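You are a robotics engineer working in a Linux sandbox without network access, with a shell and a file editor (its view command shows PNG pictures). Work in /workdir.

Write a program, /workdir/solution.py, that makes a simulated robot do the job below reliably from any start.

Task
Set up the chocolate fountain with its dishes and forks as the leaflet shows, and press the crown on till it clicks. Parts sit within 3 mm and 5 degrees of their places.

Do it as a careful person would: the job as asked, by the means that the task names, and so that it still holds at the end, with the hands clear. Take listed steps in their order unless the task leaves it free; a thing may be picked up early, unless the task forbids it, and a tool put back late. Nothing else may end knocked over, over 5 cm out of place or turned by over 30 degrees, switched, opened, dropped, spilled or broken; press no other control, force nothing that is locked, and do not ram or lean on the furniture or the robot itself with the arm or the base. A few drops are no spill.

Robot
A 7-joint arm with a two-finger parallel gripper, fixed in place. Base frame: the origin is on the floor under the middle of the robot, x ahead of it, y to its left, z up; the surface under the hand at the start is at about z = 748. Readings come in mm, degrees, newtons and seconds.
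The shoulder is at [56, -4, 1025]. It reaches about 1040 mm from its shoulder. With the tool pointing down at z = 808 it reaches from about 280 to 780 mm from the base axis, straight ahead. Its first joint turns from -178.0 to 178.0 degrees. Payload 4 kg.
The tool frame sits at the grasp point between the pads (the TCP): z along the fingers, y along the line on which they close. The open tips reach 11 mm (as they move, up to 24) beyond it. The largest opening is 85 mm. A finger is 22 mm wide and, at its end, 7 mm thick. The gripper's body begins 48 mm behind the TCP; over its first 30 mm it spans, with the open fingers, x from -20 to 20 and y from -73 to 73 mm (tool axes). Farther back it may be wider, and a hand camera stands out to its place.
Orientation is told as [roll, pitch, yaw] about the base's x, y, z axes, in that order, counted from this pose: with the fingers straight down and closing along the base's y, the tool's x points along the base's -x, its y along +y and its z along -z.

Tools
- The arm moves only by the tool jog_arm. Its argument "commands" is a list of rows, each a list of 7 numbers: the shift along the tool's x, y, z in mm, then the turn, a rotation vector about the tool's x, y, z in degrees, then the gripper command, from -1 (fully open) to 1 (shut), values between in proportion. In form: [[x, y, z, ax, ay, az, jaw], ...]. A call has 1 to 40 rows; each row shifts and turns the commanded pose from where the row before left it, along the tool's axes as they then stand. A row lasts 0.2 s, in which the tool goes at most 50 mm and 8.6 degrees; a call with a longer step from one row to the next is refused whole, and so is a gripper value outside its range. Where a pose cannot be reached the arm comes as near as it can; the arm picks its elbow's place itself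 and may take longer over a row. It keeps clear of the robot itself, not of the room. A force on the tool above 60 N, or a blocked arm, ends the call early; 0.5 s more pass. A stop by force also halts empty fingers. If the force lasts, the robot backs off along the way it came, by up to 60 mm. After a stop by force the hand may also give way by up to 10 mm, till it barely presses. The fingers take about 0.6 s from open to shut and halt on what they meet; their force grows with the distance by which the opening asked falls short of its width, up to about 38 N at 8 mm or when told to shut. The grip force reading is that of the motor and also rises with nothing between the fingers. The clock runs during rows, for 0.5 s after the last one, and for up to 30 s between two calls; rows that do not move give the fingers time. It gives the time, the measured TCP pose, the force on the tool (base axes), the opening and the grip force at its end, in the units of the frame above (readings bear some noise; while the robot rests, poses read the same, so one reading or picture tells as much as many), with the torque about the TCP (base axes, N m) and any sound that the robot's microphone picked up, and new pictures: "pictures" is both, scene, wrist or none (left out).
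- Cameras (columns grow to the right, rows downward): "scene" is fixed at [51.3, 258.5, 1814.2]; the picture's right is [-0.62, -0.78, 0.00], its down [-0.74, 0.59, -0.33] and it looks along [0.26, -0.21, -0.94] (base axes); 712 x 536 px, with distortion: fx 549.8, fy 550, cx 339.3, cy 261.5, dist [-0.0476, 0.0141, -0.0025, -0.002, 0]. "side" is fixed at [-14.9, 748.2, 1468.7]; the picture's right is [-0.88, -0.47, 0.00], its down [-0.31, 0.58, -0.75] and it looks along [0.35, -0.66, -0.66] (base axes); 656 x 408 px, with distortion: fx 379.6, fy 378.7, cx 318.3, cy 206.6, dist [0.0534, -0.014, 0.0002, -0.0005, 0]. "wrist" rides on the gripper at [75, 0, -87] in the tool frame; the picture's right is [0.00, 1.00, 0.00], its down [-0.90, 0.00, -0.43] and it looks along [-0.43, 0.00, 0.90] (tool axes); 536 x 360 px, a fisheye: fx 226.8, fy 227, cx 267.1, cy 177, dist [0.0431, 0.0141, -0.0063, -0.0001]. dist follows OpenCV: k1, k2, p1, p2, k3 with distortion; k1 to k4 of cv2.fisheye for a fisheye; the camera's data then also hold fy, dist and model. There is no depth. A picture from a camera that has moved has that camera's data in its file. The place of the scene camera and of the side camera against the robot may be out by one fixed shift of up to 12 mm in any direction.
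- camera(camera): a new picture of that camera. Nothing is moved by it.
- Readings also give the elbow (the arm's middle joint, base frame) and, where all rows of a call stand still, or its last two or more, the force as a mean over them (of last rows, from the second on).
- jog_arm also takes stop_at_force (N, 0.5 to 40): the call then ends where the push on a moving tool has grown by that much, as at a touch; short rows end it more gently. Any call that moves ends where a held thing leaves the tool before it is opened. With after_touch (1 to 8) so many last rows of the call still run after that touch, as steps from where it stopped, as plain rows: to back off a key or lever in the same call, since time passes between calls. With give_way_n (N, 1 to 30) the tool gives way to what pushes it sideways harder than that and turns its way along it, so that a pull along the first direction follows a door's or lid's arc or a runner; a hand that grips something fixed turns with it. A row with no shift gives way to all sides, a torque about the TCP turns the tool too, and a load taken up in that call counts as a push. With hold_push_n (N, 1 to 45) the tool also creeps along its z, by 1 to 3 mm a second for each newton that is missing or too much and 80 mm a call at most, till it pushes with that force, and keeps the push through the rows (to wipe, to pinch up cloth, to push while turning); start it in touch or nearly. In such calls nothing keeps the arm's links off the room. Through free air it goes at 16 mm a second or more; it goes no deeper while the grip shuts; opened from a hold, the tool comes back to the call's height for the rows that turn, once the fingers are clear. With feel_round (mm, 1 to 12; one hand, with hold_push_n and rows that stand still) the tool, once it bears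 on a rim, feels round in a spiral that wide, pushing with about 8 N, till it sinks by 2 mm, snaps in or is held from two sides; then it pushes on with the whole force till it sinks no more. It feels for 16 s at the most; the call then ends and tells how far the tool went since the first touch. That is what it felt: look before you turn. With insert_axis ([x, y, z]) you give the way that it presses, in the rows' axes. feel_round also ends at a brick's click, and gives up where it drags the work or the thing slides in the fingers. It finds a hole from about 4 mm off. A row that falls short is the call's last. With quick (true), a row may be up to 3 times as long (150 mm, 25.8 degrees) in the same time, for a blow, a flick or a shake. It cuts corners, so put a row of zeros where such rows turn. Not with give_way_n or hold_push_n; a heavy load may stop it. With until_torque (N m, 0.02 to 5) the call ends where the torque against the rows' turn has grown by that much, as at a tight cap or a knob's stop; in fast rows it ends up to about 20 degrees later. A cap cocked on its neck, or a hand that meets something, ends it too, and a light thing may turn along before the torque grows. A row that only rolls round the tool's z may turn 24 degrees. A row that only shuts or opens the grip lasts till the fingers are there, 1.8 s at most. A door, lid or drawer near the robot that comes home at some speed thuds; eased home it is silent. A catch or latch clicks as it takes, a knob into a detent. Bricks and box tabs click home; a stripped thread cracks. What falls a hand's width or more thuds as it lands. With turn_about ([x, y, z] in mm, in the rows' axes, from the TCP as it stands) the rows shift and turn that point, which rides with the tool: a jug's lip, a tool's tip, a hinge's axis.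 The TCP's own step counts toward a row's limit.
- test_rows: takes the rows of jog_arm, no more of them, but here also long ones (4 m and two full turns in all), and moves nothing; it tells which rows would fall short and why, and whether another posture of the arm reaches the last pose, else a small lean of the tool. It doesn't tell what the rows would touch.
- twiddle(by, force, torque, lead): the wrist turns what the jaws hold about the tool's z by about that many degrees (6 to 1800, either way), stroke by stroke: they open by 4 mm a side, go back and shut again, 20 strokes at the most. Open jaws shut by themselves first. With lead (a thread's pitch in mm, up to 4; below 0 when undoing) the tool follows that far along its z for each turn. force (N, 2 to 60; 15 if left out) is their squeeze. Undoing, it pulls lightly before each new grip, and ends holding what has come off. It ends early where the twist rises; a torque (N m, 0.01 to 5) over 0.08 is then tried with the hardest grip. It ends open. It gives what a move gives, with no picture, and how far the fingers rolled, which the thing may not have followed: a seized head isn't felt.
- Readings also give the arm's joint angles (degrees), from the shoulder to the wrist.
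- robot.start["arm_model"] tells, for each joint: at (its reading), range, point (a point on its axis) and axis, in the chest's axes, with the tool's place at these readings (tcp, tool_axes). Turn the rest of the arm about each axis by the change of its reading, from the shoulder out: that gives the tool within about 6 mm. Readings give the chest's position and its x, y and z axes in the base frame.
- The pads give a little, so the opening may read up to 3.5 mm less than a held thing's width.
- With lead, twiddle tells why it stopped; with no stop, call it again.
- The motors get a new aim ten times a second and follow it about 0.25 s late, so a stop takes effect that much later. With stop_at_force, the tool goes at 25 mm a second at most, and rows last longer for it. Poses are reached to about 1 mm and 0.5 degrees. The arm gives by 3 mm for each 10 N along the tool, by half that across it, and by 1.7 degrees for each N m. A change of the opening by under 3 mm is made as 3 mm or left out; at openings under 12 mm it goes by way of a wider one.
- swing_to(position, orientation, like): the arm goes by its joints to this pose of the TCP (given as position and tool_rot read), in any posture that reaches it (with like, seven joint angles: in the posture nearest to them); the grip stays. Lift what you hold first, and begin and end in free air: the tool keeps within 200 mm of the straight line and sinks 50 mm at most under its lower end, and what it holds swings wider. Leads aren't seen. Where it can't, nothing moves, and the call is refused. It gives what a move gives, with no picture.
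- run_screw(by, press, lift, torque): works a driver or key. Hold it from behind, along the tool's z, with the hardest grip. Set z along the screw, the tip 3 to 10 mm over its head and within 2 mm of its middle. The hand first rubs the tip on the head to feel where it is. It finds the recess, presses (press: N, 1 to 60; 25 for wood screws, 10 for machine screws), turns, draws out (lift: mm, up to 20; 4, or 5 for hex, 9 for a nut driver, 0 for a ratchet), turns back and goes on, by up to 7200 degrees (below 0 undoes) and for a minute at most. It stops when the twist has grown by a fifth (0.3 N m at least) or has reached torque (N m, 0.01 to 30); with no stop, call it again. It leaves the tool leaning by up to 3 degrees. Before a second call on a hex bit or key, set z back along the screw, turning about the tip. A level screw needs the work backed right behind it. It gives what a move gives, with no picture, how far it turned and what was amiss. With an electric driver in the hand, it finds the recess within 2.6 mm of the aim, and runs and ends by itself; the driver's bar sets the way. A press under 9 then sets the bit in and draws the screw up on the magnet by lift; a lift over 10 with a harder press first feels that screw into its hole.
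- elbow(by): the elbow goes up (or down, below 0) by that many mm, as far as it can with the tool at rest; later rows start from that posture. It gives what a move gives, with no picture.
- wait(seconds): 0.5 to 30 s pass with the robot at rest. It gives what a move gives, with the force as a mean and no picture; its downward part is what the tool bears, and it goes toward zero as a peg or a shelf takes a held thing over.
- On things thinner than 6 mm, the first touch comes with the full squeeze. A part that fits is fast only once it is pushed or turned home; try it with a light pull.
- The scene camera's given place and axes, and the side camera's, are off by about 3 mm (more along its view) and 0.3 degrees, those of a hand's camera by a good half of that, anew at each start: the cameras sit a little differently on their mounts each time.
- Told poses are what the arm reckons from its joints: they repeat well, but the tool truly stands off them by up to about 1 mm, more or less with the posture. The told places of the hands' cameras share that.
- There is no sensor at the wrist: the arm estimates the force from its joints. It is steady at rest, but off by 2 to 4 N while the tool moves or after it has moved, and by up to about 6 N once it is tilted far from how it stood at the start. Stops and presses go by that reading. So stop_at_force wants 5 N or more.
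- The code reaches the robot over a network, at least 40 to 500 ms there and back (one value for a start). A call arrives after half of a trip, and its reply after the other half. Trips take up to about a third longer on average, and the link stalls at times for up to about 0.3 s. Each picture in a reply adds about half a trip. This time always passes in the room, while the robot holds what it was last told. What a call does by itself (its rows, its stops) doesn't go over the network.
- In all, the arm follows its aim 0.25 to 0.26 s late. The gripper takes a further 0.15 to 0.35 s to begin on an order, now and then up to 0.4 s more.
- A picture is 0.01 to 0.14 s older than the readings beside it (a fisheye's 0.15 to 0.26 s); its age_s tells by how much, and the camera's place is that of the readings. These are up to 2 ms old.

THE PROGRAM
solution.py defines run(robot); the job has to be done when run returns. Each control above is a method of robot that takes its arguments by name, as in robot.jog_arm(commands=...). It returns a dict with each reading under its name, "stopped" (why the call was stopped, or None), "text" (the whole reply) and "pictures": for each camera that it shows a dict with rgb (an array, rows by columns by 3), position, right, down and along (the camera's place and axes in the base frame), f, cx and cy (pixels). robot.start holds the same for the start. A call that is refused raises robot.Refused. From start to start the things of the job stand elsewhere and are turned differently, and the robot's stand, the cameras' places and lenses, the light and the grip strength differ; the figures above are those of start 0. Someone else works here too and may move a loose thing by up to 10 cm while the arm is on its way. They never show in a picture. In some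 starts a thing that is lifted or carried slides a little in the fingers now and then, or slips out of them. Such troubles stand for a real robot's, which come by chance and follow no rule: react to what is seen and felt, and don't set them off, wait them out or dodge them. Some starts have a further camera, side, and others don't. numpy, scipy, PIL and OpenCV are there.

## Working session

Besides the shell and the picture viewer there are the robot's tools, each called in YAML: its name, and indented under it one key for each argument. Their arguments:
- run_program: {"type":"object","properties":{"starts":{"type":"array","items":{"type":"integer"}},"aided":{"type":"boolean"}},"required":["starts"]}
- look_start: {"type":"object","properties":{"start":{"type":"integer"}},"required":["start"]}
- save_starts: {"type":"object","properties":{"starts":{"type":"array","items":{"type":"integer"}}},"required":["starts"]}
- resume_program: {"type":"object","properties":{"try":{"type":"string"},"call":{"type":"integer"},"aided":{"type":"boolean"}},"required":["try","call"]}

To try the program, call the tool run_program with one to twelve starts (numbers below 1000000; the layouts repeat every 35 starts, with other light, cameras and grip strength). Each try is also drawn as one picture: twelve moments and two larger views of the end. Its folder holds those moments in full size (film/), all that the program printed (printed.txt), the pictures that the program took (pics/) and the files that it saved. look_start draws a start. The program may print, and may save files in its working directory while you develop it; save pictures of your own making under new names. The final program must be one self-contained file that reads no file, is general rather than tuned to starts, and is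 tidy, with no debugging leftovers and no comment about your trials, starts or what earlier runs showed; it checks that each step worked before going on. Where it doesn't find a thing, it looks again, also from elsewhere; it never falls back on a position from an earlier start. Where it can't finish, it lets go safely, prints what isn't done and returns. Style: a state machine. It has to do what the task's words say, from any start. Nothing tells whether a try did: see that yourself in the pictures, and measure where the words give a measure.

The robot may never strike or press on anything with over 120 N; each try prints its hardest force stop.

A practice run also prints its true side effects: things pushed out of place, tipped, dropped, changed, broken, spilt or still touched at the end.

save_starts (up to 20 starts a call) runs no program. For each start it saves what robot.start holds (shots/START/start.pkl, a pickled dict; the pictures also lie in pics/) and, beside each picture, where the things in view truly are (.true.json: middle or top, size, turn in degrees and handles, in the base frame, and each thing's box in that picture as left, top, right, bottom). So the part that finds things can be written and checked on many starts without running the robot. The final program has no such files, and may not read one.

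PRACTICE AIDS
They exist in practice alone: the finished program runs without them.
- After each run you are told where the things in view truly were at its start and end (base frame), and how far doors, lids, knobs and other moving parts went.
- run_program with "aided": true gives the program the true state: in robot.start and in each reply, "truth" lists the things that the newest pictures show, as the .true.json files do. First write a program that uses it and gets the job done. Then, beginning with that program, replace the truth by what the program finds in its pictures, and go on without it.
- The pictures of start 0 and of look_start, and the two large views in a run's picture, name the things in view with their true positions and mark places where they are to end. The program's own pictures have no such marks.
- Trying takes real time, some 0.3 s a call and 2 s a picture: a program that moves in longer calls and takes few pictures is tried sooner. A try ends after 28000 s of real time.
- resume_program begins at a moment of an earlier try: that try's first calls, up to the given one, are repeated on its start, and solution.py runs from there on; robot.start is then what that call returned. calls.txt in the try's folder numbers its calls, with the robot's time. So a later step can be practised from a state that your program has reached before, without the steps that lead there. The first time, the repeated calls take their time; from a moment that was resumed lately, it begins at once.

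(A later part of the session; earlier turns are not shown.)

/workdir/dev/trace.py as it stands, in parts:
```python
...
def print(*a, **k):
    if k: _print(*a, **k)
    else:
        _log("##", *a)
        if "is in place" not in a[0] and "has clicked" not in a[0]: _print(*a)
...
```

run_program:
  starts: [4000,4001,4002,4003,4004,4005,4006,4007,4008,4009,4010,4011]

```text
start 4000: the program ran to its end; ended at 949 s after 514 calls; force stops 0; side effects: none; picture: runs/043_start4000/film.png
truly, at the start (base frame, mm): chocolate fountain base middle [335.0, 460.0, 786.0], turned -45.0 degrees; fountain basin middle [124.0, 762.0, 775.0], turned -44.0 degrees; spiral auger middle [618.0, 318.0, 825.0], turned -45.0 degrees; fountain tower middle [554.0, 382.0, 828.0], turned -45.0 degrees; large fountain tier middle [116.0, 565.0, 776.0], turned -44.0 degrees; middle fountain tier middle [2.0, 660.0, 775.0], turned -44.0 degrees; small fountain tier middle [244.0, 672.0, 773.0], turned -44.0 degrees; strawberry dish middle [503.0, 157.0, 780.0], turned -45.0 degrees; marshmallow dish middle [393.0, 239.0, 780.0], turned 26.0 degrees; banana dish middle [552.0, 38.0, 775.0], turned 70.0 degrees; fudge dish middle [457.0, 204.0, 780.0], turned -45.0 degrees; blue dipping fork middle [621.0, 181.0, 814.0], turned -45.0 degrees; green dipping fork middle [528.0, 274.0, 814.0], turned -45.0 degrees; orange dipping fork middle [481.0, 321.0, 814.0], turned -45.0 degrees; purple dipping fork middle [574.0, 228.0, 814.0], turned -45.0 degrees; fountain crown middle [682.0, 255.0, 772.0], turned -45.0 degrees
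truly, at the end (base frame, mm): chocolate fountain base middle [335.0, 460.0, 786.0], turned -45.0 degrees; fountain basin middle [362.0, 488.0, 819.0], turned -67.0 degrees; spiral auger middle [363.0, 488.0, 873.0], turned -13.0 degrees; fountain tower middle [363.0, 488.0, 876.0], turned -43.0 degrees; large fountain tier middle [363.0, 488.0, 854.0], turned -73.0 degrees; middle fountain tier middle [363.0, 488.0, 886.0], turned -98.0 degrees; small fountain tier middle [363.0, 487.0, 917.0], turned -71.0 degrees; strawberry dish middle [206.0, 466.0, 776.0], turned 37.0 degrees; marshmallow dish middle [251.0, 421.0, 776.0], turned -19.0 degrees; banana dish middle [297.0, 377.0, 776.0], turned -138.0 degrees; fudge dish middle [343.0, 331.0, 776.0], turned 15.0 degrees; blue dipping fork middle [250.0, 528.0, 816.0], turned 7.0 degrees; green dipping fork middle [303.0, 580.0, 816.0], turned -9.0 degrees; orange dipping fork middle [455.0, 427.0, 816.0], turned -37.0 degrees; purple dipping fork middle [403.0, 375.0, 816.0], turned -23.0 degrees; fountain crown middle [363.0, 488.0, 948.0], turned -7.0 degrees
The crown has clicked.
The fountain is set up.

start 4001: the program ran to its end; ended at 906 s after 517 calls; force stops 0; side effects: none; picture: runs/043_start4001/film.png
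truly, at the start (base frame, mm): chocolate fountain base middle [371.0, 495.0, 786.0], turned -45.0 degrees; fountain basin middle [165.0, 799.0, 775.0], turned -45.0 degrees; spiral auger middle [653.0, 354.0, 825.0], turned -45.0 degrees; fountain tower middle [590.0, 417.0, 828.0], turned -45.0 degrees; large fountain tier middle [153.0, 602.0, 776.0], turned -45.0 degrees; middle fountain tier middle [-30.0, 701.0, 771.0], turned -71.0 degrees; small fountain tier middle [283.0, 707.0, 773.0], turned -45.0 degrees; strawberry dish middle [519.0, 173.0, 780.0], turned 144.0 degrees; marshmallow dish middle [445.0, 286.0, 780.0], turned -45.0 degrees; banana dish middle [590.0, 66.0, 768.0], turned 18.0 degrees; fudge dish middle [492.0, 239.0, 780.0], turned -45.0 degrees; blue dipping fork middle [656.0, 216.0, 814.0], turned -45.0 degrees; green dipping fork middle [563.0, 310.0, 814.0], turned -45.0 degrees; orange dipping fork middle [516.0, 356.0, 814.0], turned -45.0 degrees; purple dipping fork middle [610.0, 263.0, 814.0], turned -45.0 degrees; fountain crown middle [717.0, 290.0, 772.0], turned -45.0 degrees
truly, at the end (base frame, mm): chocolate fountain base middle [371.0, 495.0, 786.0], turned -45.0 degrees; fountain basin middle [399.0, 523.0, 819.0], turned -68.0 degrees; spiral auger middle [399.0, 523.0, 873.0], turned -15.0 degrees; fountain tower middle [399.0, 524.0, 876.0], turned -14.0 degrees; large fountain tier middle [399.0, 524.0, 854.0], turned -73.0 degrees; middle fountain tier middle [399.0, 524.0, 886.0], turned -109.0 degrees; small fountain tier middle [399.0, 524.0, 917.0], turned -55.0 degrees; strawberry dish middle [242.0, 502.0, 776.0], turned -133.0 degrees; marshmallow dish middle [288.0, 457.0, 776.0], turned -90.0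 degrees; banana dish middle [332.0, 412.0, 776.0], turned 101.0 degrees; fudge dish middle [378.0, 367.0, 776.0], turned 30.0 degrees; blue dipping fork middle [286.0, 563.0, 816.0], turned -1.0 degrees; green dipping fork middle [338.0, 615.0, 816.0], turned -11.0 degrees; orange dipping fork middle [491.0, 462.0, 816.0], turned -37.0 degrees; purple dipping fork middle [438.0, 410.0, 816.0], turned -22.0 degrees; fountain crown middle [399.0, 524.0, 948.0], turned -8.0 degrees
The crown has clicked.
The fountain is set up.

start 4002: the program ran to its end; ended at 922 s after 581 calls; force stops 0; side effects: none; picture: runs/043_start4002/film.png
truly, at the start (base frame, mm): chocolate fountain base middle [300.0, 495.0, 786.0], turned -45.0 degrees; fountain basin middle [98.0, 787.0, 775.0], turned -49.0 degrees; spiral auger middle [583.0, 354.0, 825.0], turned -45.0 degrees; fountain tower middle [272.0, 291.0, 816.0], turned 54.0 degrees; large fountain tier middle [73.0, 592.0, 776.0], turned -49.0 degrees; middle fountain tier middle [-32.0, 696.0, 775.0], turned -49.0 degrees; small fountain tier middle [210.0, 688.0, 773.0], turned -49.0 degrees; strawberry dish middle [468.0, 192.0, 780.0], turned -45.0 degrees; marshmallow dish middle [375.0, 286.0, 780.0], turned -45.0 degrees; banana dish middle [493.0, 73.0, 775.0], turned 28.0 degrees; fudge dish middle [421.0, 239.0, 780.0], turned -45.0 degrees; blue dipping fork middle [585.0, 216.0, 814.0], turned -45.0 degrees; green dipping fork middle [492.0, 310.0, 814.0], turned -45.0 degrees; orange dipping fork middle [445.0, 356.0, 814.0], turned -45.0 degrees; purple dipping fork middle [539.0, 263.0, 814.0], turned -45.0 degrees; fountain crown middle [363.0, 194.0, 760.0], turned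 -126.0 degrees
truly, at the end (base frame, mm): chocolate fountain base middle [300.0, 495.0, 786.0], turned -45.0 degrees; fountain basin middle [328.0, 522.0, 819.0], turned -83.0 degrees; spiral auger middle [328.0, 523.0, 873.0], turned -23.0 degrees; fountain tower middle [328.0, 523.0, 876.0], turned 61.0 degrees; large fountain tier middle [328.0, 523.0, 854.0], turned -91.0 degrees; middle fountain tier middle [327.0, 524.0, 886.0], turned -84.0 degrees; small fountain tier middle [327.0, 524.0, 917.0], turned -94.0 degrees; strawberry dish middle [172.0, 503.0, 776.0], turned 38.0 degrees; marshmallow dish middle [216.0, 457.0, 776.0], turned -98.0 degrees; banana dish middle [261.0, 411.0, 776.0], turned 95.0 degrees; fudge dish middle [308.0, 366.0, 776.0], turned -43.0 degrees; blue dipping fork middle [215.0, 563.0, 816.0], turned 8.0 degrees; green dipping fork middle [267.0, 615.0, 816.0], turned -8.0 degrees; orange dipping fork middle [420.0, 462.0, 816.0], turned -37.0 degrees; purple dipping fork middle [368.0, 410.0, 816.0], turned -23.0 degrees; fountain crown middle [328.0, 523.0, 948.0], turned -97.0 degrees
The crown has clicked.
The fingers missed the fudge dish.
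The fountain is set up.

start 4003: the program ran to its end; ended at 858 s after 522 calls; force stops 0; side effects: none; picture: runs/043_start4003/film.png
truly, at the start (base frame, mm): chocolate fountain base middle [229.0, 424.0, 786.0], turned -45.0 degrees; fountain basin middle [24.0, 728.0, 775.0], turned -45.0 degrees; spiral auger middle [512.0, 283.0, 825.0], turned -45.0 degrees; fountain tower middle [448.0, 347.0, 828.0], turned -45.0 degrees; large fountain tier middle [11.0, 532.0, 776.0], turned -45.0 degrees; middle fountain tier middle [-157.0, 633.0, 772.0], turned 36.0 degrees; small fountain tier middle [141.0, 636.0, 773.0], turned -45.0 degrees; strawberry dish middle [257.0, 201.0, 780.0], turned 110.0 degrees; marshmallow dish middle [370.0, 50.0, 774.0], turned -35.0 degrees; banana dish middle [444.0, 75.0, 780.0], turned -45.0 degrees; fudge dish middle [351.0, 168.0, 780.0], turned -45.0 degrees; blue dipping fork middle [515.0, 146.0, 814.0], turned -45.0 degrees; green dipping fork middle [421.0, 239.0, 814.0], turned -45.0 degrees; orange dipping fork middle [375.0, 286.0, 814.0], turned -45.0 degrees; purple dipping fork middle [468.0, 193.0, 814.0], turned -45.0 degrees; fountain crown middle [575.0, 219.0, 772.0], turned -45.0 degrees
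truly, at the end (base frame, mm): chocolate fountain base middle [229.0, 424.0, 786.0], turned -45.0 degrees; fountain basin middle [257.0, 453.0, 819.0], turned -68.0 degrees; spiral auger middle [257.0, 453.0, 873.0], turned -7.0 degrees; fountain tower middle [257.0, 453.0, 876.0], turned -15.0 degrees; large fountain tier middle [257.0, 453.0, 854.0], turned -75.0 degrees; middle fountain tier middle [257.0, 453.0, 886.0], turned -15.0 degrees; small fountain tier middle [257.0, 453.0, 917.0], turned -60.0 degrees; strawberry dish middle [100.0, 431.0, 776.0], turned 162.0 degrees; marshmallow dish middle [146.0, 386.0, 776.0], turned 92.0 degrees; banana dish middle [191.0, 341.0, 776.0], turned 52.0 degrees; fudge dish middle [237.0, 295.0, 776.0], turned -16.0 degrees; blue dipping fork middle [144.0, 492.0, 816.0], turned 25.0 degrees; green dipping fork middle [196.0, 544.0, 816.0], turned -1.0 degrees; orange dipping fork middle [349.0, 392.0, 816.0], turned -37.0 degrees; purple dipping fork middle [297.0, 339.0, 816.0], turned -15.0 degrees; fountain crown middle [257.0, 453.0, 948.0], turned -1.0 degrees
The crown has clicked.
The fountain is set up.

start 4004: the program ran to its end; ended at 829 s after 524 calls; force stops 0; side effects: none; picture: runs/043_start4004/film.png
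truly, at the start (base frame, mm): chocolate fountain base middle [371.0, 424.0, 786.0], turned -45.0 degrees; fountain basin middle [137.0, 737.0, 775.0], turned -41.0 degrees; spiral auger middle [646.0, 276.0, 825.0], turned -45.0 degrees; fountain tower middle [582.0, 339.0, 828.0], turned -45.0 degrees; large fountain tier middle [139.0, 540.0, 776.0], turned -41.0 degrees; middle fountain tier middle [20.0, 629.0, 775.0], turned -41.0 degrees; small fountain tier middle [261.0, 654.0, 773.0], turned -41.0 degrees; strawberry dish middle [533.0, 114.0, 780.0], turned -45.0 degrees; marshmallow dish middle [439.0, 207.0, 780.0], turned -45.0 degrees; banana dish middle [576.0, 44.0, 780.0], turned -151.0 degrees; fudge dish middle [486.0, 160.0, 780.0], turned -45.0 degrees; blue dipping fork middle [650.0, 139.0, 814.0], turned -45.0 degrees; green dipping fork middle [556.0, 231.0, 814.0], turned -45.0 degrees; orange dipping fork middle [509.0, 278.0, 814.0], turned -45.0 degrees; purple dipping fork middle [603.0, 185.0, 814.0], turned -45.0 degrees; fountain crown middle [710.0, 213.0, 772.0], turned -45.0 degrees
truly, at the end (base frame, mm): chocolate fountain base middle [371.0, 424.0, 786.0], turned -45.0 degrees; fountain basin middle [398.0, 453.0, 819.0], turned -70.0 degrees; spiral auger middle [398.0, 453.0, 873.0], turned -15.0 degrees; fountain tower middle [398.0, 453.0, 876.0], turned -23.0 degrees; large fountain tier middle [397.0, 453.0, 854.0], turned -62.0 degrees; middle fountain tier middle [399.0, 453.0, 886.0], turned -78.0 degrees; small fountain tier middle [398.0, 453.0, 917.0], turned -33.0 degrees; strawberry dish middle [242.0, 432.0, 776.0], turned 42.0 degrees; marshmallow dish middle [287.0, 386.0, 776.0], turned -82.0 degrees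; banana dish middle [333.0, 341.0, 776.0], turned -61.0 degrees; fudge dish middle [378.0, 296.0, 776.0], turned 8.0 degrees; blue dipping fork middle [286.0, 492.0, 816.0], turned 8.0 degrees; green dipping fork middle [338.0, 544.0, 816.0], turned -7.0 degrees; orange dipping fork middle [491.0, 392.0, 816.0], turned -31.0 degrees; purple dipping fork middle [438.0, 340.0, 816.0], turned -23.0 degrees; fountain crown middle [398.0, 453.0, 948.0], turned -16.0 degrees
The crown has clicked.
The fountain is set up.

start 4005: the program ran to its end; ended at 975 s after 544 calls; force stops 0; side effects: none; picture: runs/043_start4005/film.png
truly, at the start (base frame, mm): chocolate fountain base middle [412.0, 38.0, 786.0], turned -90.0 degrees; fountain basin middle [469.0, 422.0, 775.0], turned -86.0 degrees; spiral auger middle [512.0, -262.0, 825.0], turned -90.0 degrees; fountain tower middle [512.0, -172.0, 828.0], turned -90.0 degrees; large fountain tier middle [330.0, 283.0, 776.0], turned -86.0 degrees; middle fountain tier middle [269.0, 406.0, 775.0], turned 15.0 degrees; small fountain tier middle [497.0, 275.0, 773.0], turned -86.0 degrees; strawberry dish middle [317.0, -295.0, 780.0], turned -90.0 degrees; marshmallow dish middle [248.0, -184.0, 774.0], turned -95.0 degrees; banana dish middle [296.0, -392.0, 780.0], turned -42.0 degrees; fudge dish middle [317.0, -229.0, 780.0], turned -90.0 degrees; blue dipping fork middle [417.0, -361.0, 814.0], turned -90.0 degrees; green dipping fork middle [417.0, -229.0, 814.0], turned -90.0 degrees; orange dipping fork middle [417.0, -163.0, 814.0], turned -90.0 degrees; purple dipping fork middle [417.0, -295.0, 814.0], turned -90.0 degrees; fountain crown middle [512.0, -352.0, 772.0], turned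 -90.0 degrees
truly, at the end (base frame, mm): chocolate fountain base middle [412.0, 38.0, 786.0], turned -90.0 degrees; fountain basin middle [452.0, 37.0, 819.0], turned -147.0 degrees; spiral auger middle [452.0, 37.0, 873.0], turned -53.0 degrees; fountain tower middle [453.0, 37.0, 876.0], turned -98.0 degrees; large fountain tier middle [452.0, 37.0, 854.0], turned 168.0 degrees; middle fountain tier middle [453.0, 38.0, 886.0], turned -8.0 degrees; small fountain tier middle [452.0, 38.0, 917.0], turned -154.0 degrees; strawberry dish middle [327.0, 134.0, 776.0], turned 15.0 degrees; marshmallow dish middle [326.0, 70.0, 776.0], turned 55.0 degrees; banana dish middle [327.0, 6.0, 776.0], turned 63.0 degrees; fudge dish middle [326.0, -58.0, 776.0], turned -52.0 degrees; blue dipping fork middle [400.0, 146.0, 816.0], turned -23.0 degrees; green dipping fork middle [474.0, 146.0, 816.0], turned -38.0 degrees; orange dipping fork middle [474.0, -70.0, 816.0], turned -77.0 degrees; purple dipping fork middle [400.0, -70.0, 816.0], turned -70.0 degrees; fountain crown middle [453.0, 37.0, 948.0], turned -45.0 degrees
The crown has clicked.
The fountain is set up.

start 4006: the program ran to its end; ended at 913 s after 528 calls; force stops 0; side effects: none; picture: runs/043_start4006/film.png
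truly, at the start (base frame, mm): chocolate fountain base middle [194.0, 460.0, 786.0], turned -45.0 degrees; fountain basin middle [-12.0, 764.0, 775.0], turned -45.0 degrees; spiral auger middle [476.0, 318.0, 825.0], turned -45.0 degrees; fountain tower middle [413.0, 382.0, 828.0], turned -45.0 degrees; large fountain tier middle [-24.0, 567.0, 776.0], turned -45.0 degrees; middle fountain tier middle [-140.0, 624.0, 775.0], turned 46.0 degrees; small fountain tier middle [106.0, 672.0, 773.0], turned -45.0 degrees; strawberry dish middle [407.0, 78.0, 780.0], turned 4.0 degrees; marshmallow dish middle [269.0, 250.0, 780.0], turned -45.0 degrees; banana dish middle [311.0, 106.0, 774.0], turned -7.0 degrees; fudge dish middle [315.0, 204.0, 780.0], turned -45.0 degrees; blue dipping fork middle [479.0, 181.0, 814.0], turned -45.0 degrees; green dipping fork middle [386.0, 275.0, 814.0], turned -45.0 degrees; orange dipping fork middle [339.0, 321.0, 814.0], turned -45.0 degrees; purple dipping fork middle [433.0, 228.0, 814.0], turned -45.0 degrees; fountain crown middle [540.0, 255.0, 772.0], turned -45.0 degrees
truly, at the end (base frame, mm): chocolate fountain base middle [194.0, 460.0, 786.0], turned -45.0 degrees; fountain basin middle [222.0, 487.0, 819.0], turned -68.0 degrees; spiral auger middle [221.0, 488.0, 873.0], turned -7.0 degrees; fountain tower middle [222.0, 487.0, 876.0], turned 14.0 degrees; large fountain tier middle [223.0, 488.0, 854.0], turned -68.0 degrees; middle fountain tier middle [222.0, 487.0, 886.0], turned 14.0 degrees; small fountain tier middle [223.0, 488.0, 917.0], turned -53.0 degrees; strawberry dish middle [65.0, 468.0, 776.0], turned 94.0 degrees; marshmallow dish middle [111.0, 422.0, 776.0], turned 67.0 degrees; banana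 dish middle [155.0, 377.0, 776.0], turned 136.0 degrees; fudge dish middle [201.0, 331.0, 776.0], turned 30.0 degrees; blue dipping fork middle [108.0, 527.0, 816.0], turned 15.0 degrees; green dipping fork middle [161.0, 580.0, 816.0], turned 1.0 degrees; orange dipping fork middle [314.0, 427.0, 816.0], turned -38.0 degrees; purple dipping fork middle [262.0, 375.0, 816.0], turned -16.0 degrees; fountain crown middle [222.0, 487.0, 948.0], turned 8.0 degrees
The crown has clicked.
The fountain is set up.

start 4007: the program ran to its end; ended at 990 s after 607 calls; force stops 0; side effects: none; picture: runs/043_start4007/film.png
truly, at the start (base frame, mm): chocolate fountain base middle [264.0, 530.0, 786.0], turned -45.0 degrees; fountain basin middle [59.0, 834.0, 775.0], turned -45.0 degrees; spiral auger middle [547.0, 389.0, 825.0], turned -45.0 degrees; fountain tower middle [483.0, 453.0, 828.0], turned -45.0 degrees; large fountain tier middle [46.0, 638.0, 776.0], turned -45.0 degrees; middle fountain tier middle [-142.0, 744.0, 770.0], turned 160.0 degrees; small fountain tier middle [176.0, 743.0, 773.0], turned -45.0 degrees; strawberry dish middle [368.0, 191.0, 774.0], turned -61.0 degrees; marshmallow dish middle [295.0, 302.0, 780.0], turned -77.0 degrees; banana dish middle [512.0, 104.0, 771.0], turned 47.0 degrees; fudge dish middle [386.0, 275.0, 780.0], turned -45.0 degrees; blue dipping fork middle [550.0, 252.0, 814.0], turned -45.0 degrees; green dipping fork middle [457.0, 345.0, 814.0], turned -45.0 degrees; orange dipping fork middle [410.0, 392.0, 814.0], turned -45.0 degrees; purple dipping fork middle [503.0, 299.0, 814.0], turned -45.0 degrees; fountain crown middle [611.0, 326.0, 772.0], turned -45.0 degrees
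truly, at the end (base frame, mm): chocolate fountain base middle [264.0, 530.0, 786.0], turned -45.0 degrees; fountain basin middle [293.0, 558.0, 819.0], turned -69.0 degrees; spiral auger middle [292.0, 558.0, 873.0], turned -14.0 degrees; fountain tower middle [293.0, 558.0, 876.0], turned -15.0 degrees; large fountain tier middle [293.0, 558.0, 854.0], turned -69.0 degrees; middle fountain tier middle [292.0, 558.0, 886.0], turned 115.0 degrees; small fountain tier middle [293.0, 558.0, 917.0], turned -59.0 degrees; strawberry dish middle [136.0, 538.0, 776.0], turned -4.0 degrees; marshmallow dish middle [181.0, 491.0, 776.0], turned -28.0 degrees; banana dish middle [226.0, 448.0, 776.0], turned -156.0 degrees; fudge dish middle [272.0, 402.0, 776.0], turned -22.0 degrees; blue dipping fork middle [179.0, 598.0, 816.0], turned 0.0 degrees; green dipping fork middle [232.0, 651.0, 816.0], turned -4.0 degrees; orange dipping fork middle [384.0, 498.0, 816.0], turned -31.0 degrees; purple dipping fork middle [332.0, 446.0, 816.0], turned -22.0 degrees; fountain crown middle [293.0, 558.0, 948.0], turned 0.0 degrees
The crown has clicked.
The fountain is set up.

start 4008: the program ran to its end; ended at 893 s after 512 calls; force stops 0; side effects: none; picture: runs/043_start4008/film.png
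truly, at the start (base frame, mm): chocolate fountain base middle [229.0, 495.0, 786.0], turned -45.0 degrees; fountain basin middle [24.0, 799.0, 775.0], turned -45.0 degrees; spiral auger middle [512.0, 354.0, 825.0], turned -45.0 degrees; fountain tower middle [448.0, 417.0, 828.0], turned -45.0 degrees; large fountain tier middle [11.0, 602.0, 776.0], turned -45.0 degrees; middle fountain tier middle [-100.0, 700.0, 775.0], turned -45.0 degrees; small fountain tier middle [141.0, 707.0, 773.0], turned -45.0 degrees; strawberry dish middle [438.0, 90.0, 780.0], turned 139.0 degrees; marshmallow dish middle [304.0, 286.0, 780.0], turned -45.0 degrees; banana dish middle [332.0, 159.0, 774.0], turned -120.0 degrees; fudge dish middle [351.0, 239.0, 780.0], turned -45.0 degrees; blue dipping fork middle [515.0, 216.0, 814.0], turned -45.0 degrees; green dipping fork middle [421.0, 310.0, 814.0], turned -45.0 degrees; orange dipping fork middle [375.0, 356.0, 814.0], turned -45.0 degrees; purple dipping fork middle [468.0, 263.0, 814.0], turned -45.0 degrees; fountain crown middle [576.0, 290.0, 772.0], turned -45.0 degrees
truly, at the end (base frame, mm): chocolate fountain base middle [229.0, 495.0, 786.0], turned -45.0 degrees; fountain basin middle [256.0, 523.0, 819.0], turned -60.0 degrees; spiral auger middle [257.0, 523.0, 873.0], turned -15.0 degrees; fountain tower middle [256.0, 523.0, 876.0], turned -8.0 degrees; large fountain tier middle [256.0, 522.0, 854.0], turned -98.0 degrees; middle fountain tier middle [256.0, 523.0, 886.0], turned -78.0 degrees; small fountain tier middle [257.0, 523.0, 917.0], turned -61.0 degrees; strawberry dish middle [100.0, 502.0, 776.0], turned -131.0 degrees; marshmallow dish middle [146.0, 457.0, 776.0], turned 67.0 degrees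; banana dish middle [190.0, 413.0, 776.0], turned -56.0 degrees; fudge dish middle [236.0, 366.0, 776.0], turned 30.0 degrees; blue dipping fork middle [144.0, 563.0, 816.0], turned 15.0 degrees; green dipping fork middle [197.0, 615.0, 816.0], turned -6.0 degrees; orange dipping fork middle [349.0, 462.0, 816.0], turned -30.0 degrees; purple dipping fork middle [297.0, 410.0, 816.0], turned -17.0 degrees; fountain crown middle [256.0, 523.0, 948.0], turned -1.0 degrees
The crown has clicked.
The fountain is set up.

start 4009: the program ran to its end; ended at 910 s after 531 calls; force stops 0; side effects: none; picture: runs/043_start4009/film.png
truly, at the start (base frame, mm): chocolate fountain base middle [300.0, 424.0, 786.0], turned -45.0 degrees; fountain basin middle [84.0, 734.0, 775.0], turned -45.0 degrees; spiral auger middle [577.0, 277.0, 825.0], turned -42.0 degrees; fountain tower middle [509.0, 337.0, 828.0], turned -42.0 degrees; large fountain tier middle [70.0, 538.0, 776.0], turned -45.0 degrees; middle fountain tier middle [-41.0, 636.0, 775.0], turned -45.0 degrees; small fountain tier middle [201.0, 642.0, 773.0], turned -45.0 degrees; strawberry dish middle [472.0, 109.0, 780.0], turned -42.0 degrees; marshmallow dish middle [373.0, 197.0, 780.0], turned -42.0 degrees; banana dish middle [487.0, 5.0, 775.0], turned 167.0 degrees; fudge dish middle [423.0, 153.0, 780.0], turned -42.0 degrees; blue dipping fork middle [588.0, 140.0, 814.0], turned -42.0 degrees; green dipping fork middle [489.0, 228.0, 814.0], turned -42.0 degrees; orange dipping fork middle [440.0, 272.0, 814.0], turned -42.0 degrees; purple dipping fork middle [538.0, 184.0, 814.0], turned -42.0 degrees; fountain crown middle [644.0, 217.0, 772.0], turned -42.0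 degrees
truly, at the end (base frame, mm): chocolate fountain base middle [300.0, 424.0, 786.0], turned -45.0 degrees; fountain basin middle [327.0, 453.0, 819.0], turned -75.0 degrees; spiral auger middle [328.0, 453.0, 873.0], turned -10.0 degrees; fountain tower middle [328.0, 454.0, 876.0], turned -15.0 degrees; large fountain tier middle [328.0, 454.0, 854.0], turned -84.0 degrees; middle fountain tier middle [327.0, 454.0, 886.0], turned -45.0 degrees; small fountain tier middle [327.0, 454.0, 917.0], turned -60.0 degrees; strawberry dish middle [171.0, 432.0, 776.0], turned 48.0 degrees; marshmallow dish middle [216.0, 387.0, 776.0], turned -79.0 degrees; banana dish middle [261.0, 341.0, 776.0], turned -116.0 degrees; fudge dish middle [307.0, 296.0, 776.0], turned 18.0 degrees; blue dipping fork middle [215.0, 492.0, 816.0], turned 18.0 degrees; green dipping fork middle [267.0, 545.0, 816.0], turned -6.0 degrees; orange dipping fork middle [420.0, 392.0, 816.0], turned -34.0 degrees; purple dipping fork middle [368.0, 340.0, 816.0], turned -19.0 degrees; fountain crown middle [328.0, 454.0, 948.0], turned -9.0 degrees
The crown has clicked.
The fountain is set up.

start 4010: the program ran to its end; ended at 988 s after 543 calls; force stops 0; side effects: none; picture: runs/043_start4010/film.png
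truly, at the start (base frame, mm): chocolate fountain base middle [412.0, 38.0, 786.0], turned -90.0 degrees; fountain basin middle [470.0, 409.0, 775.0], turned -87.0 degrees; spiral auger middle [512.0, -262.0, 825.0], turned -90.0 degrees; fountain tower middle [296.0, -155.0, 828.0], turned -139.0 degrees; large fountain tier middle [330.0, 270.0, 776.0], turned -87.0 degrees; middle fountain tier middle [311.0, 418.0, 775.0], turned -87.0 degrees; small fountain tier middle [497.0, 262.0, 773.0], turned -87.0 degrees; strawberry dish middle [317.0, -295.0, 780.0], turned -90.0 degrees; marshmallow dish middle [247.0, -248.0, 774.0], turned -11.0 degrees; banana dish middle [317.0, -361.0, 780.0], turned -90.0 degrees; fudge dish middle [317.0, -229.0, 780.0], turned -90.0 degrees; blue dipping fork middle [417.0, -361.0, 814.0], turned -90.0 degrees; green dipping fork middle [417.0, -229.0, 814.0], turned -90.0 degrees; orange dipping fork middle [417.0, -163.0, 814.0], turned -90.0 degrees; purple dipping fork middle [417.0, -295.0, 814.0], turned -90.0 degrees; fountain crown middle [250.0, -334.0, 766.0], turned 165.0 degrees
truly, at the end (base frame, mm): chocolate fountain base middle [412.0, 38.0, 786.0], turned -90.0 degrees; fountain basin middle [452.0, 38.0, 819.0], turned -147.0 degrees; spiral auger middle [452.0, 38.0, 873.0], turned -53.0 degrees; fountain tower middle [452.0, 39.0, 876.0], turned -109.0 degrees; large fountain tier middle [452.0, 39.0, 854.0], turned -116.0 degrees; middle fountain tier middle [452.0, 39.0, 886.0], turned -138.0 degrees; small fountain tier middle [451.0, 40.0, 917.0], turned -131.0 degrees; strawberry dish middle [326.0, 135.0, 776.0], turned 23.0 degrees; marshmallow dish middle [326.0, 70.0, 776.0], turned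 -48.0 degrees; banana dish middle [326.0, 7.0, 776.0], turned 30.0 degrees; fudge dish middle [327.0, -58.0, 776.0], turned -90.0 degrees; blue dipping fork middle [400.0, 146.0, 816.0], turned -24.0 degrees; green dipping fork middle [474.0, 146.0, 816.0], turned -37.0 degrees; orange dipping fork middle [474.0, -70.0, 816.0], turned -75.0 degrees; purple dipping fork middle [400.0, -70.0, 816.0], turned -68.0 degrees; fountain crown middle [452.0, 39.0, 948.0], turned -148.0 degrees
The crown has clicked.
The fountain is set up.

start 4011: the program ran to its end; ended at 935 s after 535 calls; force stops 0; side effects: none; picture: runs/043_start4011/film.png
truly, at the start (base frame, mm): chocolate fountain base middle [300.0, 354.0, 786.0], turned -45.0 degrees; fountain basin middle [94.0, 658.0, 775.0], turned -45.0 degrees; spiral auger middle [583.0, 212.0, 825.0], turned -45.0 degrees; fountain tower middle [519.0, 276.0, 828.0], turned -45.0 degrees; large fountain tier middle [82.0, 461.0, 776.0], turned -45.0 degrees; middle fountain tier middle [-30.0, 559.0, 775.0], turned -45.0 degrees; small fountain tier middle [212.0, 566.0, 773.0], turned -45.0 degrees; strawberry dish middle [468.0, 51.0, 780.0], turned -45.0 degrees; marshmallow dish middle [336.0, 138.0, 780.0], turned -83.0 degrees; banana dish middle [515.0, 4.0, 780.0], turned -45.0 degrees; fudge dish middle [421.0, 98.0, 780.0], turned -45.0 degrees; blue dipping fork middle [585.0, 75.0, 814.0], turned -45.0 degrees; green dipping fork middle [492.0, 168.0, 814.0], turned -45.0 degrees; orange dipping fork middle [445.0, 215.0, 814.0], turned -45.0 degrees; purple dipping fork middle [539.0, 122.0, 814.0], turned -45.0 degrees; fountain crown middle [646.0, 149.0, 772.0], turned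 -45.0 degrees
truly, at the end (base frame, mm): chocolate fountain base middle [300.0, 354.0, 786.0], turned -45.0 degrees; fountain basin middle [328.0, 382.0, 819.0], turned -83.0 degrees; spiral auger middle [328.0, 382.0, 873.0], turned -15.0 degrees; fountain tower middle [329.0, 382.0, 876.0], turned -21.0 degrees; large fountain tier middle [329.0, 382.0, 854.0], turned -75.0 degrees; middle fountain tier middle [329.0, 383.0, 886.0], turned -90.0 degrees; small fountain tier middle [329.0, 382.0, 917.0], turned -75.0 degrees; strawberry dish middle [171.0, 361.0, 776.0], turned 44.0 degrees; marshmallow dish middle [216.0, 314.0, 776.0], turned -121.0 degrees; banana dish middle [262.0, 271.0, 776.0], turned 68.0 degrees; fudge dish middle [307.0, 225.0, 776.0], turned 8.0 degrees; blue dipping fork middle [215.0, 421.0, 816.0], turned 15.0 degrees; green dipping fork middle [267.0, 474.0, 816.0], turned -1.0 degrees; orange dipping fork middle [420.0, 321.0, 816.0], turned -32.0 degrees; purple dipping fork middle [368.0, 269.0, 816.0], turned -22.0 degrees; fountain crown middle [329.0, 382.0, 948.0], turned -14.0 degrees
The crown has clicked.
The fountain is set up.
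```

```bash
cd /workdir; cat > /tmp/m.py <<'EOF'
import numpy as np
# base x y turn | basin auger tower large middle small | straw marsh banana fudge | blue green orange purple | crown
R={4000:"335 460 -45 362 488 363 488 363 488 363 488 363 488 363 487 206 466 251 421 297 377 343 331 250 528 303 580 455 427 403 375 363 488",
4001:"371 495 -45 399 523 399 523 399 524 399 524 399 524 399 524 242 502 288 457 332 412 378 367 286 563 338 615 491 462 438 410 399 524",
4002:"300 495 -45 328 522 328 523 328 523 328 523 327 524 327 524 172 503 216 457 261 411 308 366 215 563 267 615 420 462 368 410 328 523",
4003:"229 424 -45 257 453 257 453 257 453 257 453 257 453 257 453 100 431 146 386 191 341 237 295 144 492 196 544 349 392 297 339 257 453",
4004:"371 424 -45 398 453 398 453 398 453 397 453 399 453 398 453 242 432 287 386 333 341 378 296 286 492 338 544 491 392 438 340 398 453",
4005:"412 38 -90 452 37 452 37 453 37 452 37 453 38 452 38 327 134 326 70 327 6 326 -58 400 146 474 146 474 -70 400 -70 453 37",
4006:"194 460 -45 222 487 221 488 222 487 223 488 222 487 223 488 65 468 111 422 155 377 201 331 108 527 161 580 314 427 262 375 222 487",
4007:"264 530 -45 293 558 292 558 293 558 293 558 292 558 293 558 136 538 181 491 226 448 272 402 179 598 232 651 384 498 332 446 293 558",
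4008:"229 495 -45 256 523 257 523 256 523 256 522 256 523 257 523 100 502 146 457 190 413 236 366 144 563 197 615 349 462 297 410 256 523",
4009:"300 424 -45 327 453 328 453 328 454 328 454 327 454 327 454 171 432 216 387 261 341 307 296 215 492 267 545 420 392 368 340 328 454",
4010:"412 38 -90 452 38 452 38 452 39 452 39 452 39 451 40 326 135 326 70 326 7 327 -58 400 146 474 146 474 -70 400 -70 452 39",
4011:"300 354 -45 328 382 328 382 329 382 329 382 329 383 329 382 171 361 216 314 262 271 307 225 215 421 267 474 420 321 368 269 329 382"}
P=np.array([(0,0)]*6+[(-126,96),(-126,32),(-126,-32),(-126,-96),(-52,108),(22,108),(22,-108),(-52,-108),(0,0)])+[40,0]
for k,s in R.items():
    v=np.array(s.split(),float); a=np.radians(v[2]+90); M=np.array([[np.cos(a),-np.sin(a)],[np.sin(a),np.cos(a)]])
    e=np.linalg.norm(v[3:].reshape(-1,2)-(v[:2]+P@M.T),axis=1); print(k,e.max().round(1),e.round(1))
EOF
python /tmp/m.py; ls runs/043_start4007; grep -il -E "thud|crack" runs/043*/calls.txt runs/043*/printed.txt; head -5 runs/043_start4007/calls.txt; cmp <(cat src/p0_head.py src/p1_arm.py src/p2_shapes.py src/p3_vision.py src/p4_plan.py src/p5_job.py) solution.py && echo plain
```

```text
4000 1.3 [1.3 0.4 0.4 0.4 0.4 1.3 1.1 1.  0.5 1.  0.2 0.6 0.5 0.2 0.4]
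4001 0.9 [0.4 0.4 0.8 0.8 0.8 0.8 0.3 0.5 0.9 0.7 0.2 0.5 0.5 0.9 0.8]
4002 1.5 [1.3 0.4 0.4 0.4 1.5 1.5 1.2 0.6 1.  1.  0.2 0.5 0.5 0.2 0.4]
4003 1.0 [0.8 0.8 0.8 0.8 0.8 0.8 0.3 0.5 0.5 1.  0.2 0.5 0.6 0.2 0.8]
4004 2.4 [1.5 1.5 1.5 2.4 0.8 1.5 1.  0.6 0.5 0.7 0.2 0.5 0.6 1.2 1.5]
4005 1.4 [1.  1.  1.4 1.  1.  0.  1.  0.  1.  0.  0.  0.  0.  0.  1.4]
4006 1.4 [1.3 1.3 1.3 0.8 1.3 0.8 1.  0.5 0.9 0.3 1.4 0.5 0.5 0.2 1.3]
4007 1.5 [0.8 0.4 0.8 0.8 0.4 0.8 1.2 0.9 1.5 1.2 0.2 1.  0.6 0.9 0.8]
4008 1.8 [1.3 0.4 1.3 1.8 1.3 0.4 0.3 0.5 1.7 0.3 0.2 0.6 0.5 0.2 1.3]
4009 2.1 [1.5 0.8 1.7 1.7 2.1 2.1 1.  1.3 0.9 0.7 0.2 0.9 0.6 0.9 1.7]
4010 2.2 [0.  0.  1.  1.  1.  2.2 1.  0.  1.  1.  0.  0.  0.  0.  1. ]
4011 1.9 [0.4 0.4 0.8 0.8 1.  0.8 0.3 1.9 0.5 0.3 0.9 0.5 0.5 0.2 0.8]
calls.txt
film
film.png
pics
printed.txt
solution.py
1 1.8 s swing_to
2 1.9 s camera
3 3.4 s jog_arm
4 4.4 s jog_arm
5 5.4 s jog_arm
plain
```

View /workdir/runs/043_start4007/film.png

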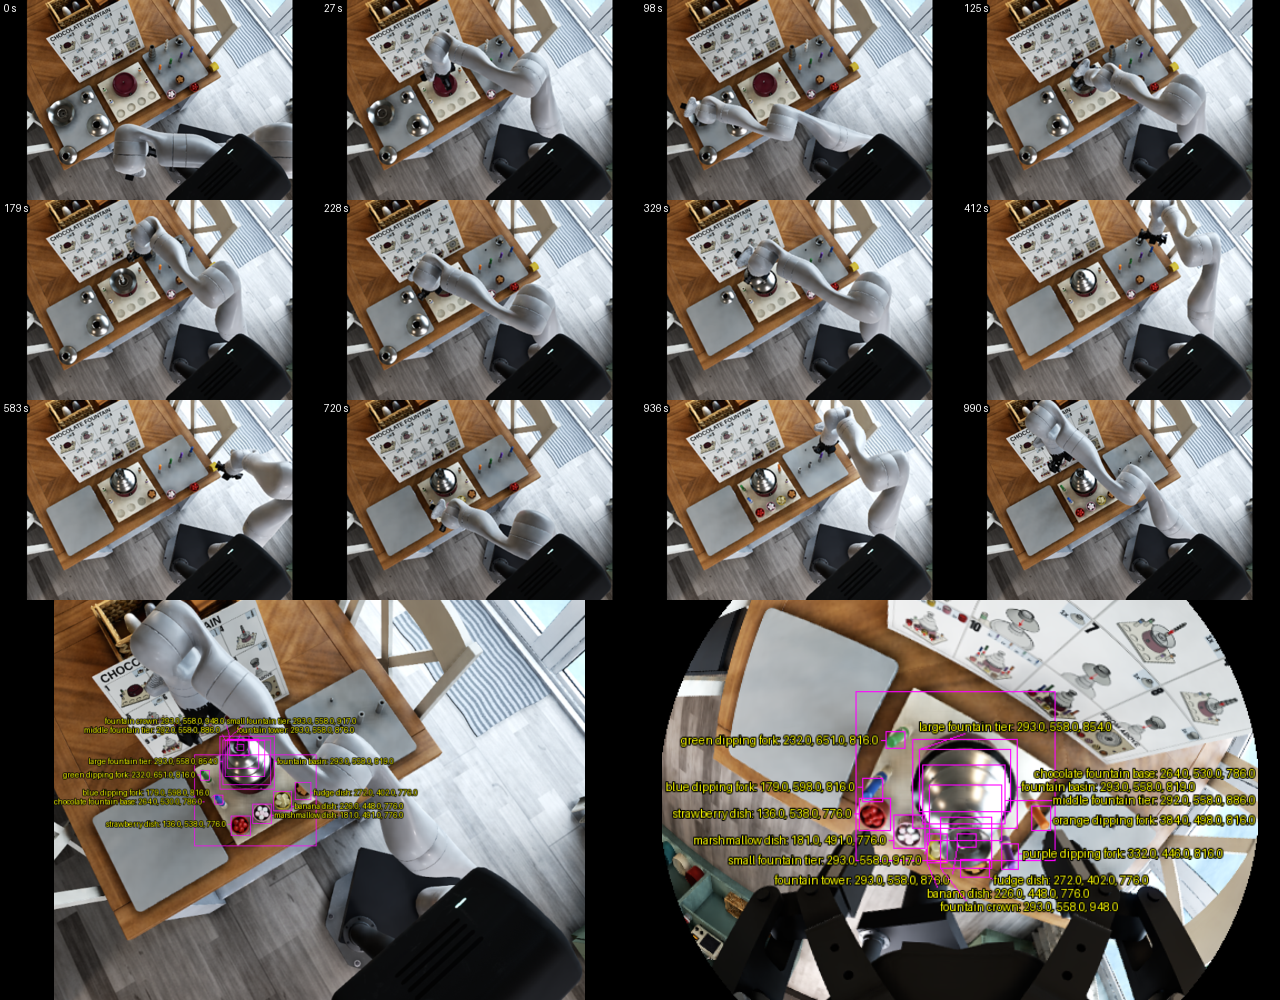

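View /workdir/runs/043_start4002/film.png

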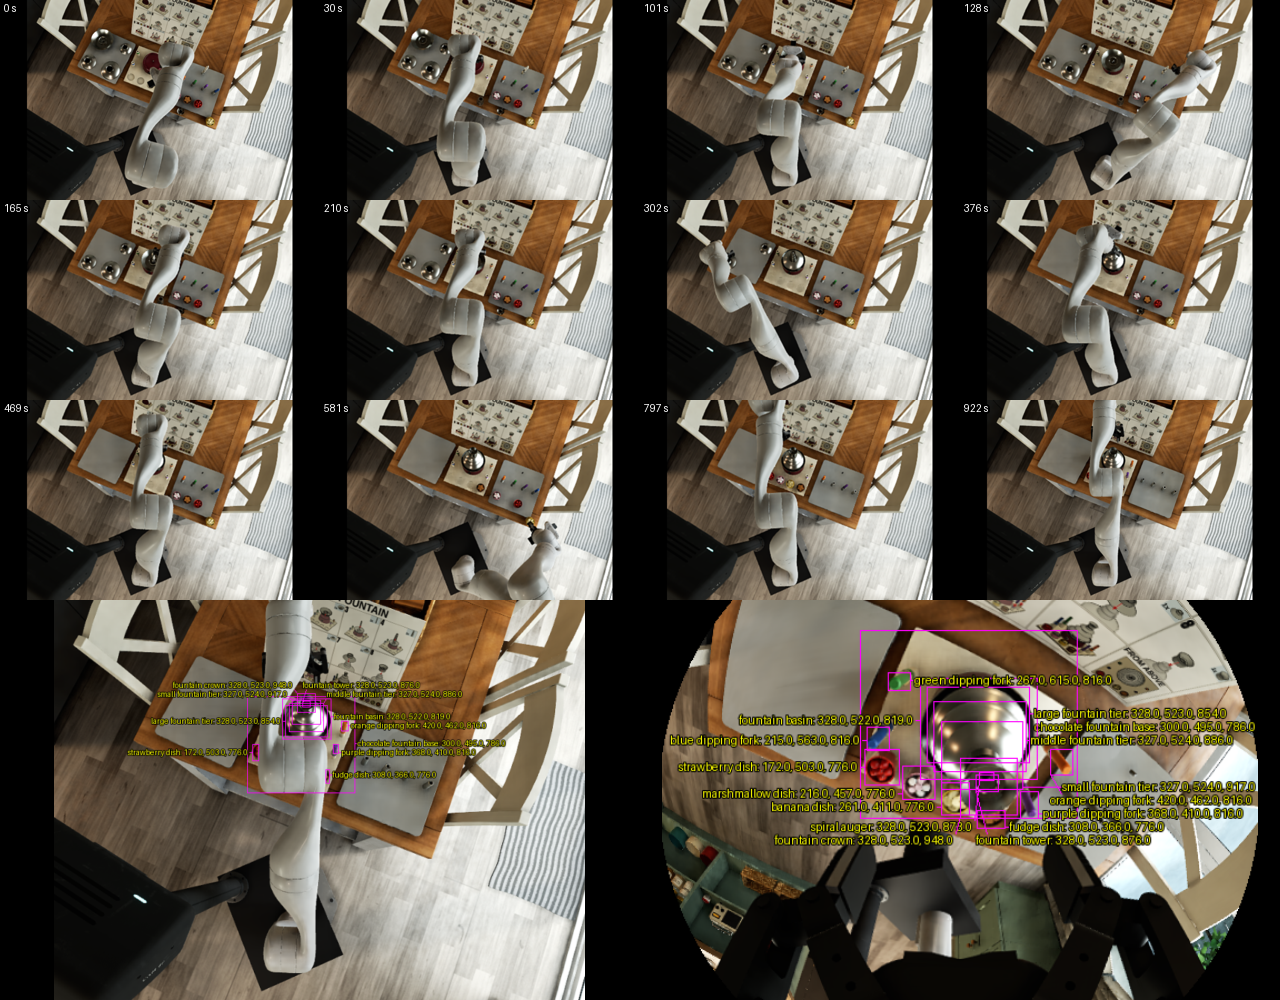

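```bash
cd /workdir; cmp solution.py runs/043_start4000/solution.py && echo identical; cat runs/043*/printed.txt | sort | uniq -c
```

```text
identical
     12 The crown has clicked.
      1 The fingers missed the fudge dish.
     12 The fountain is set up.
```

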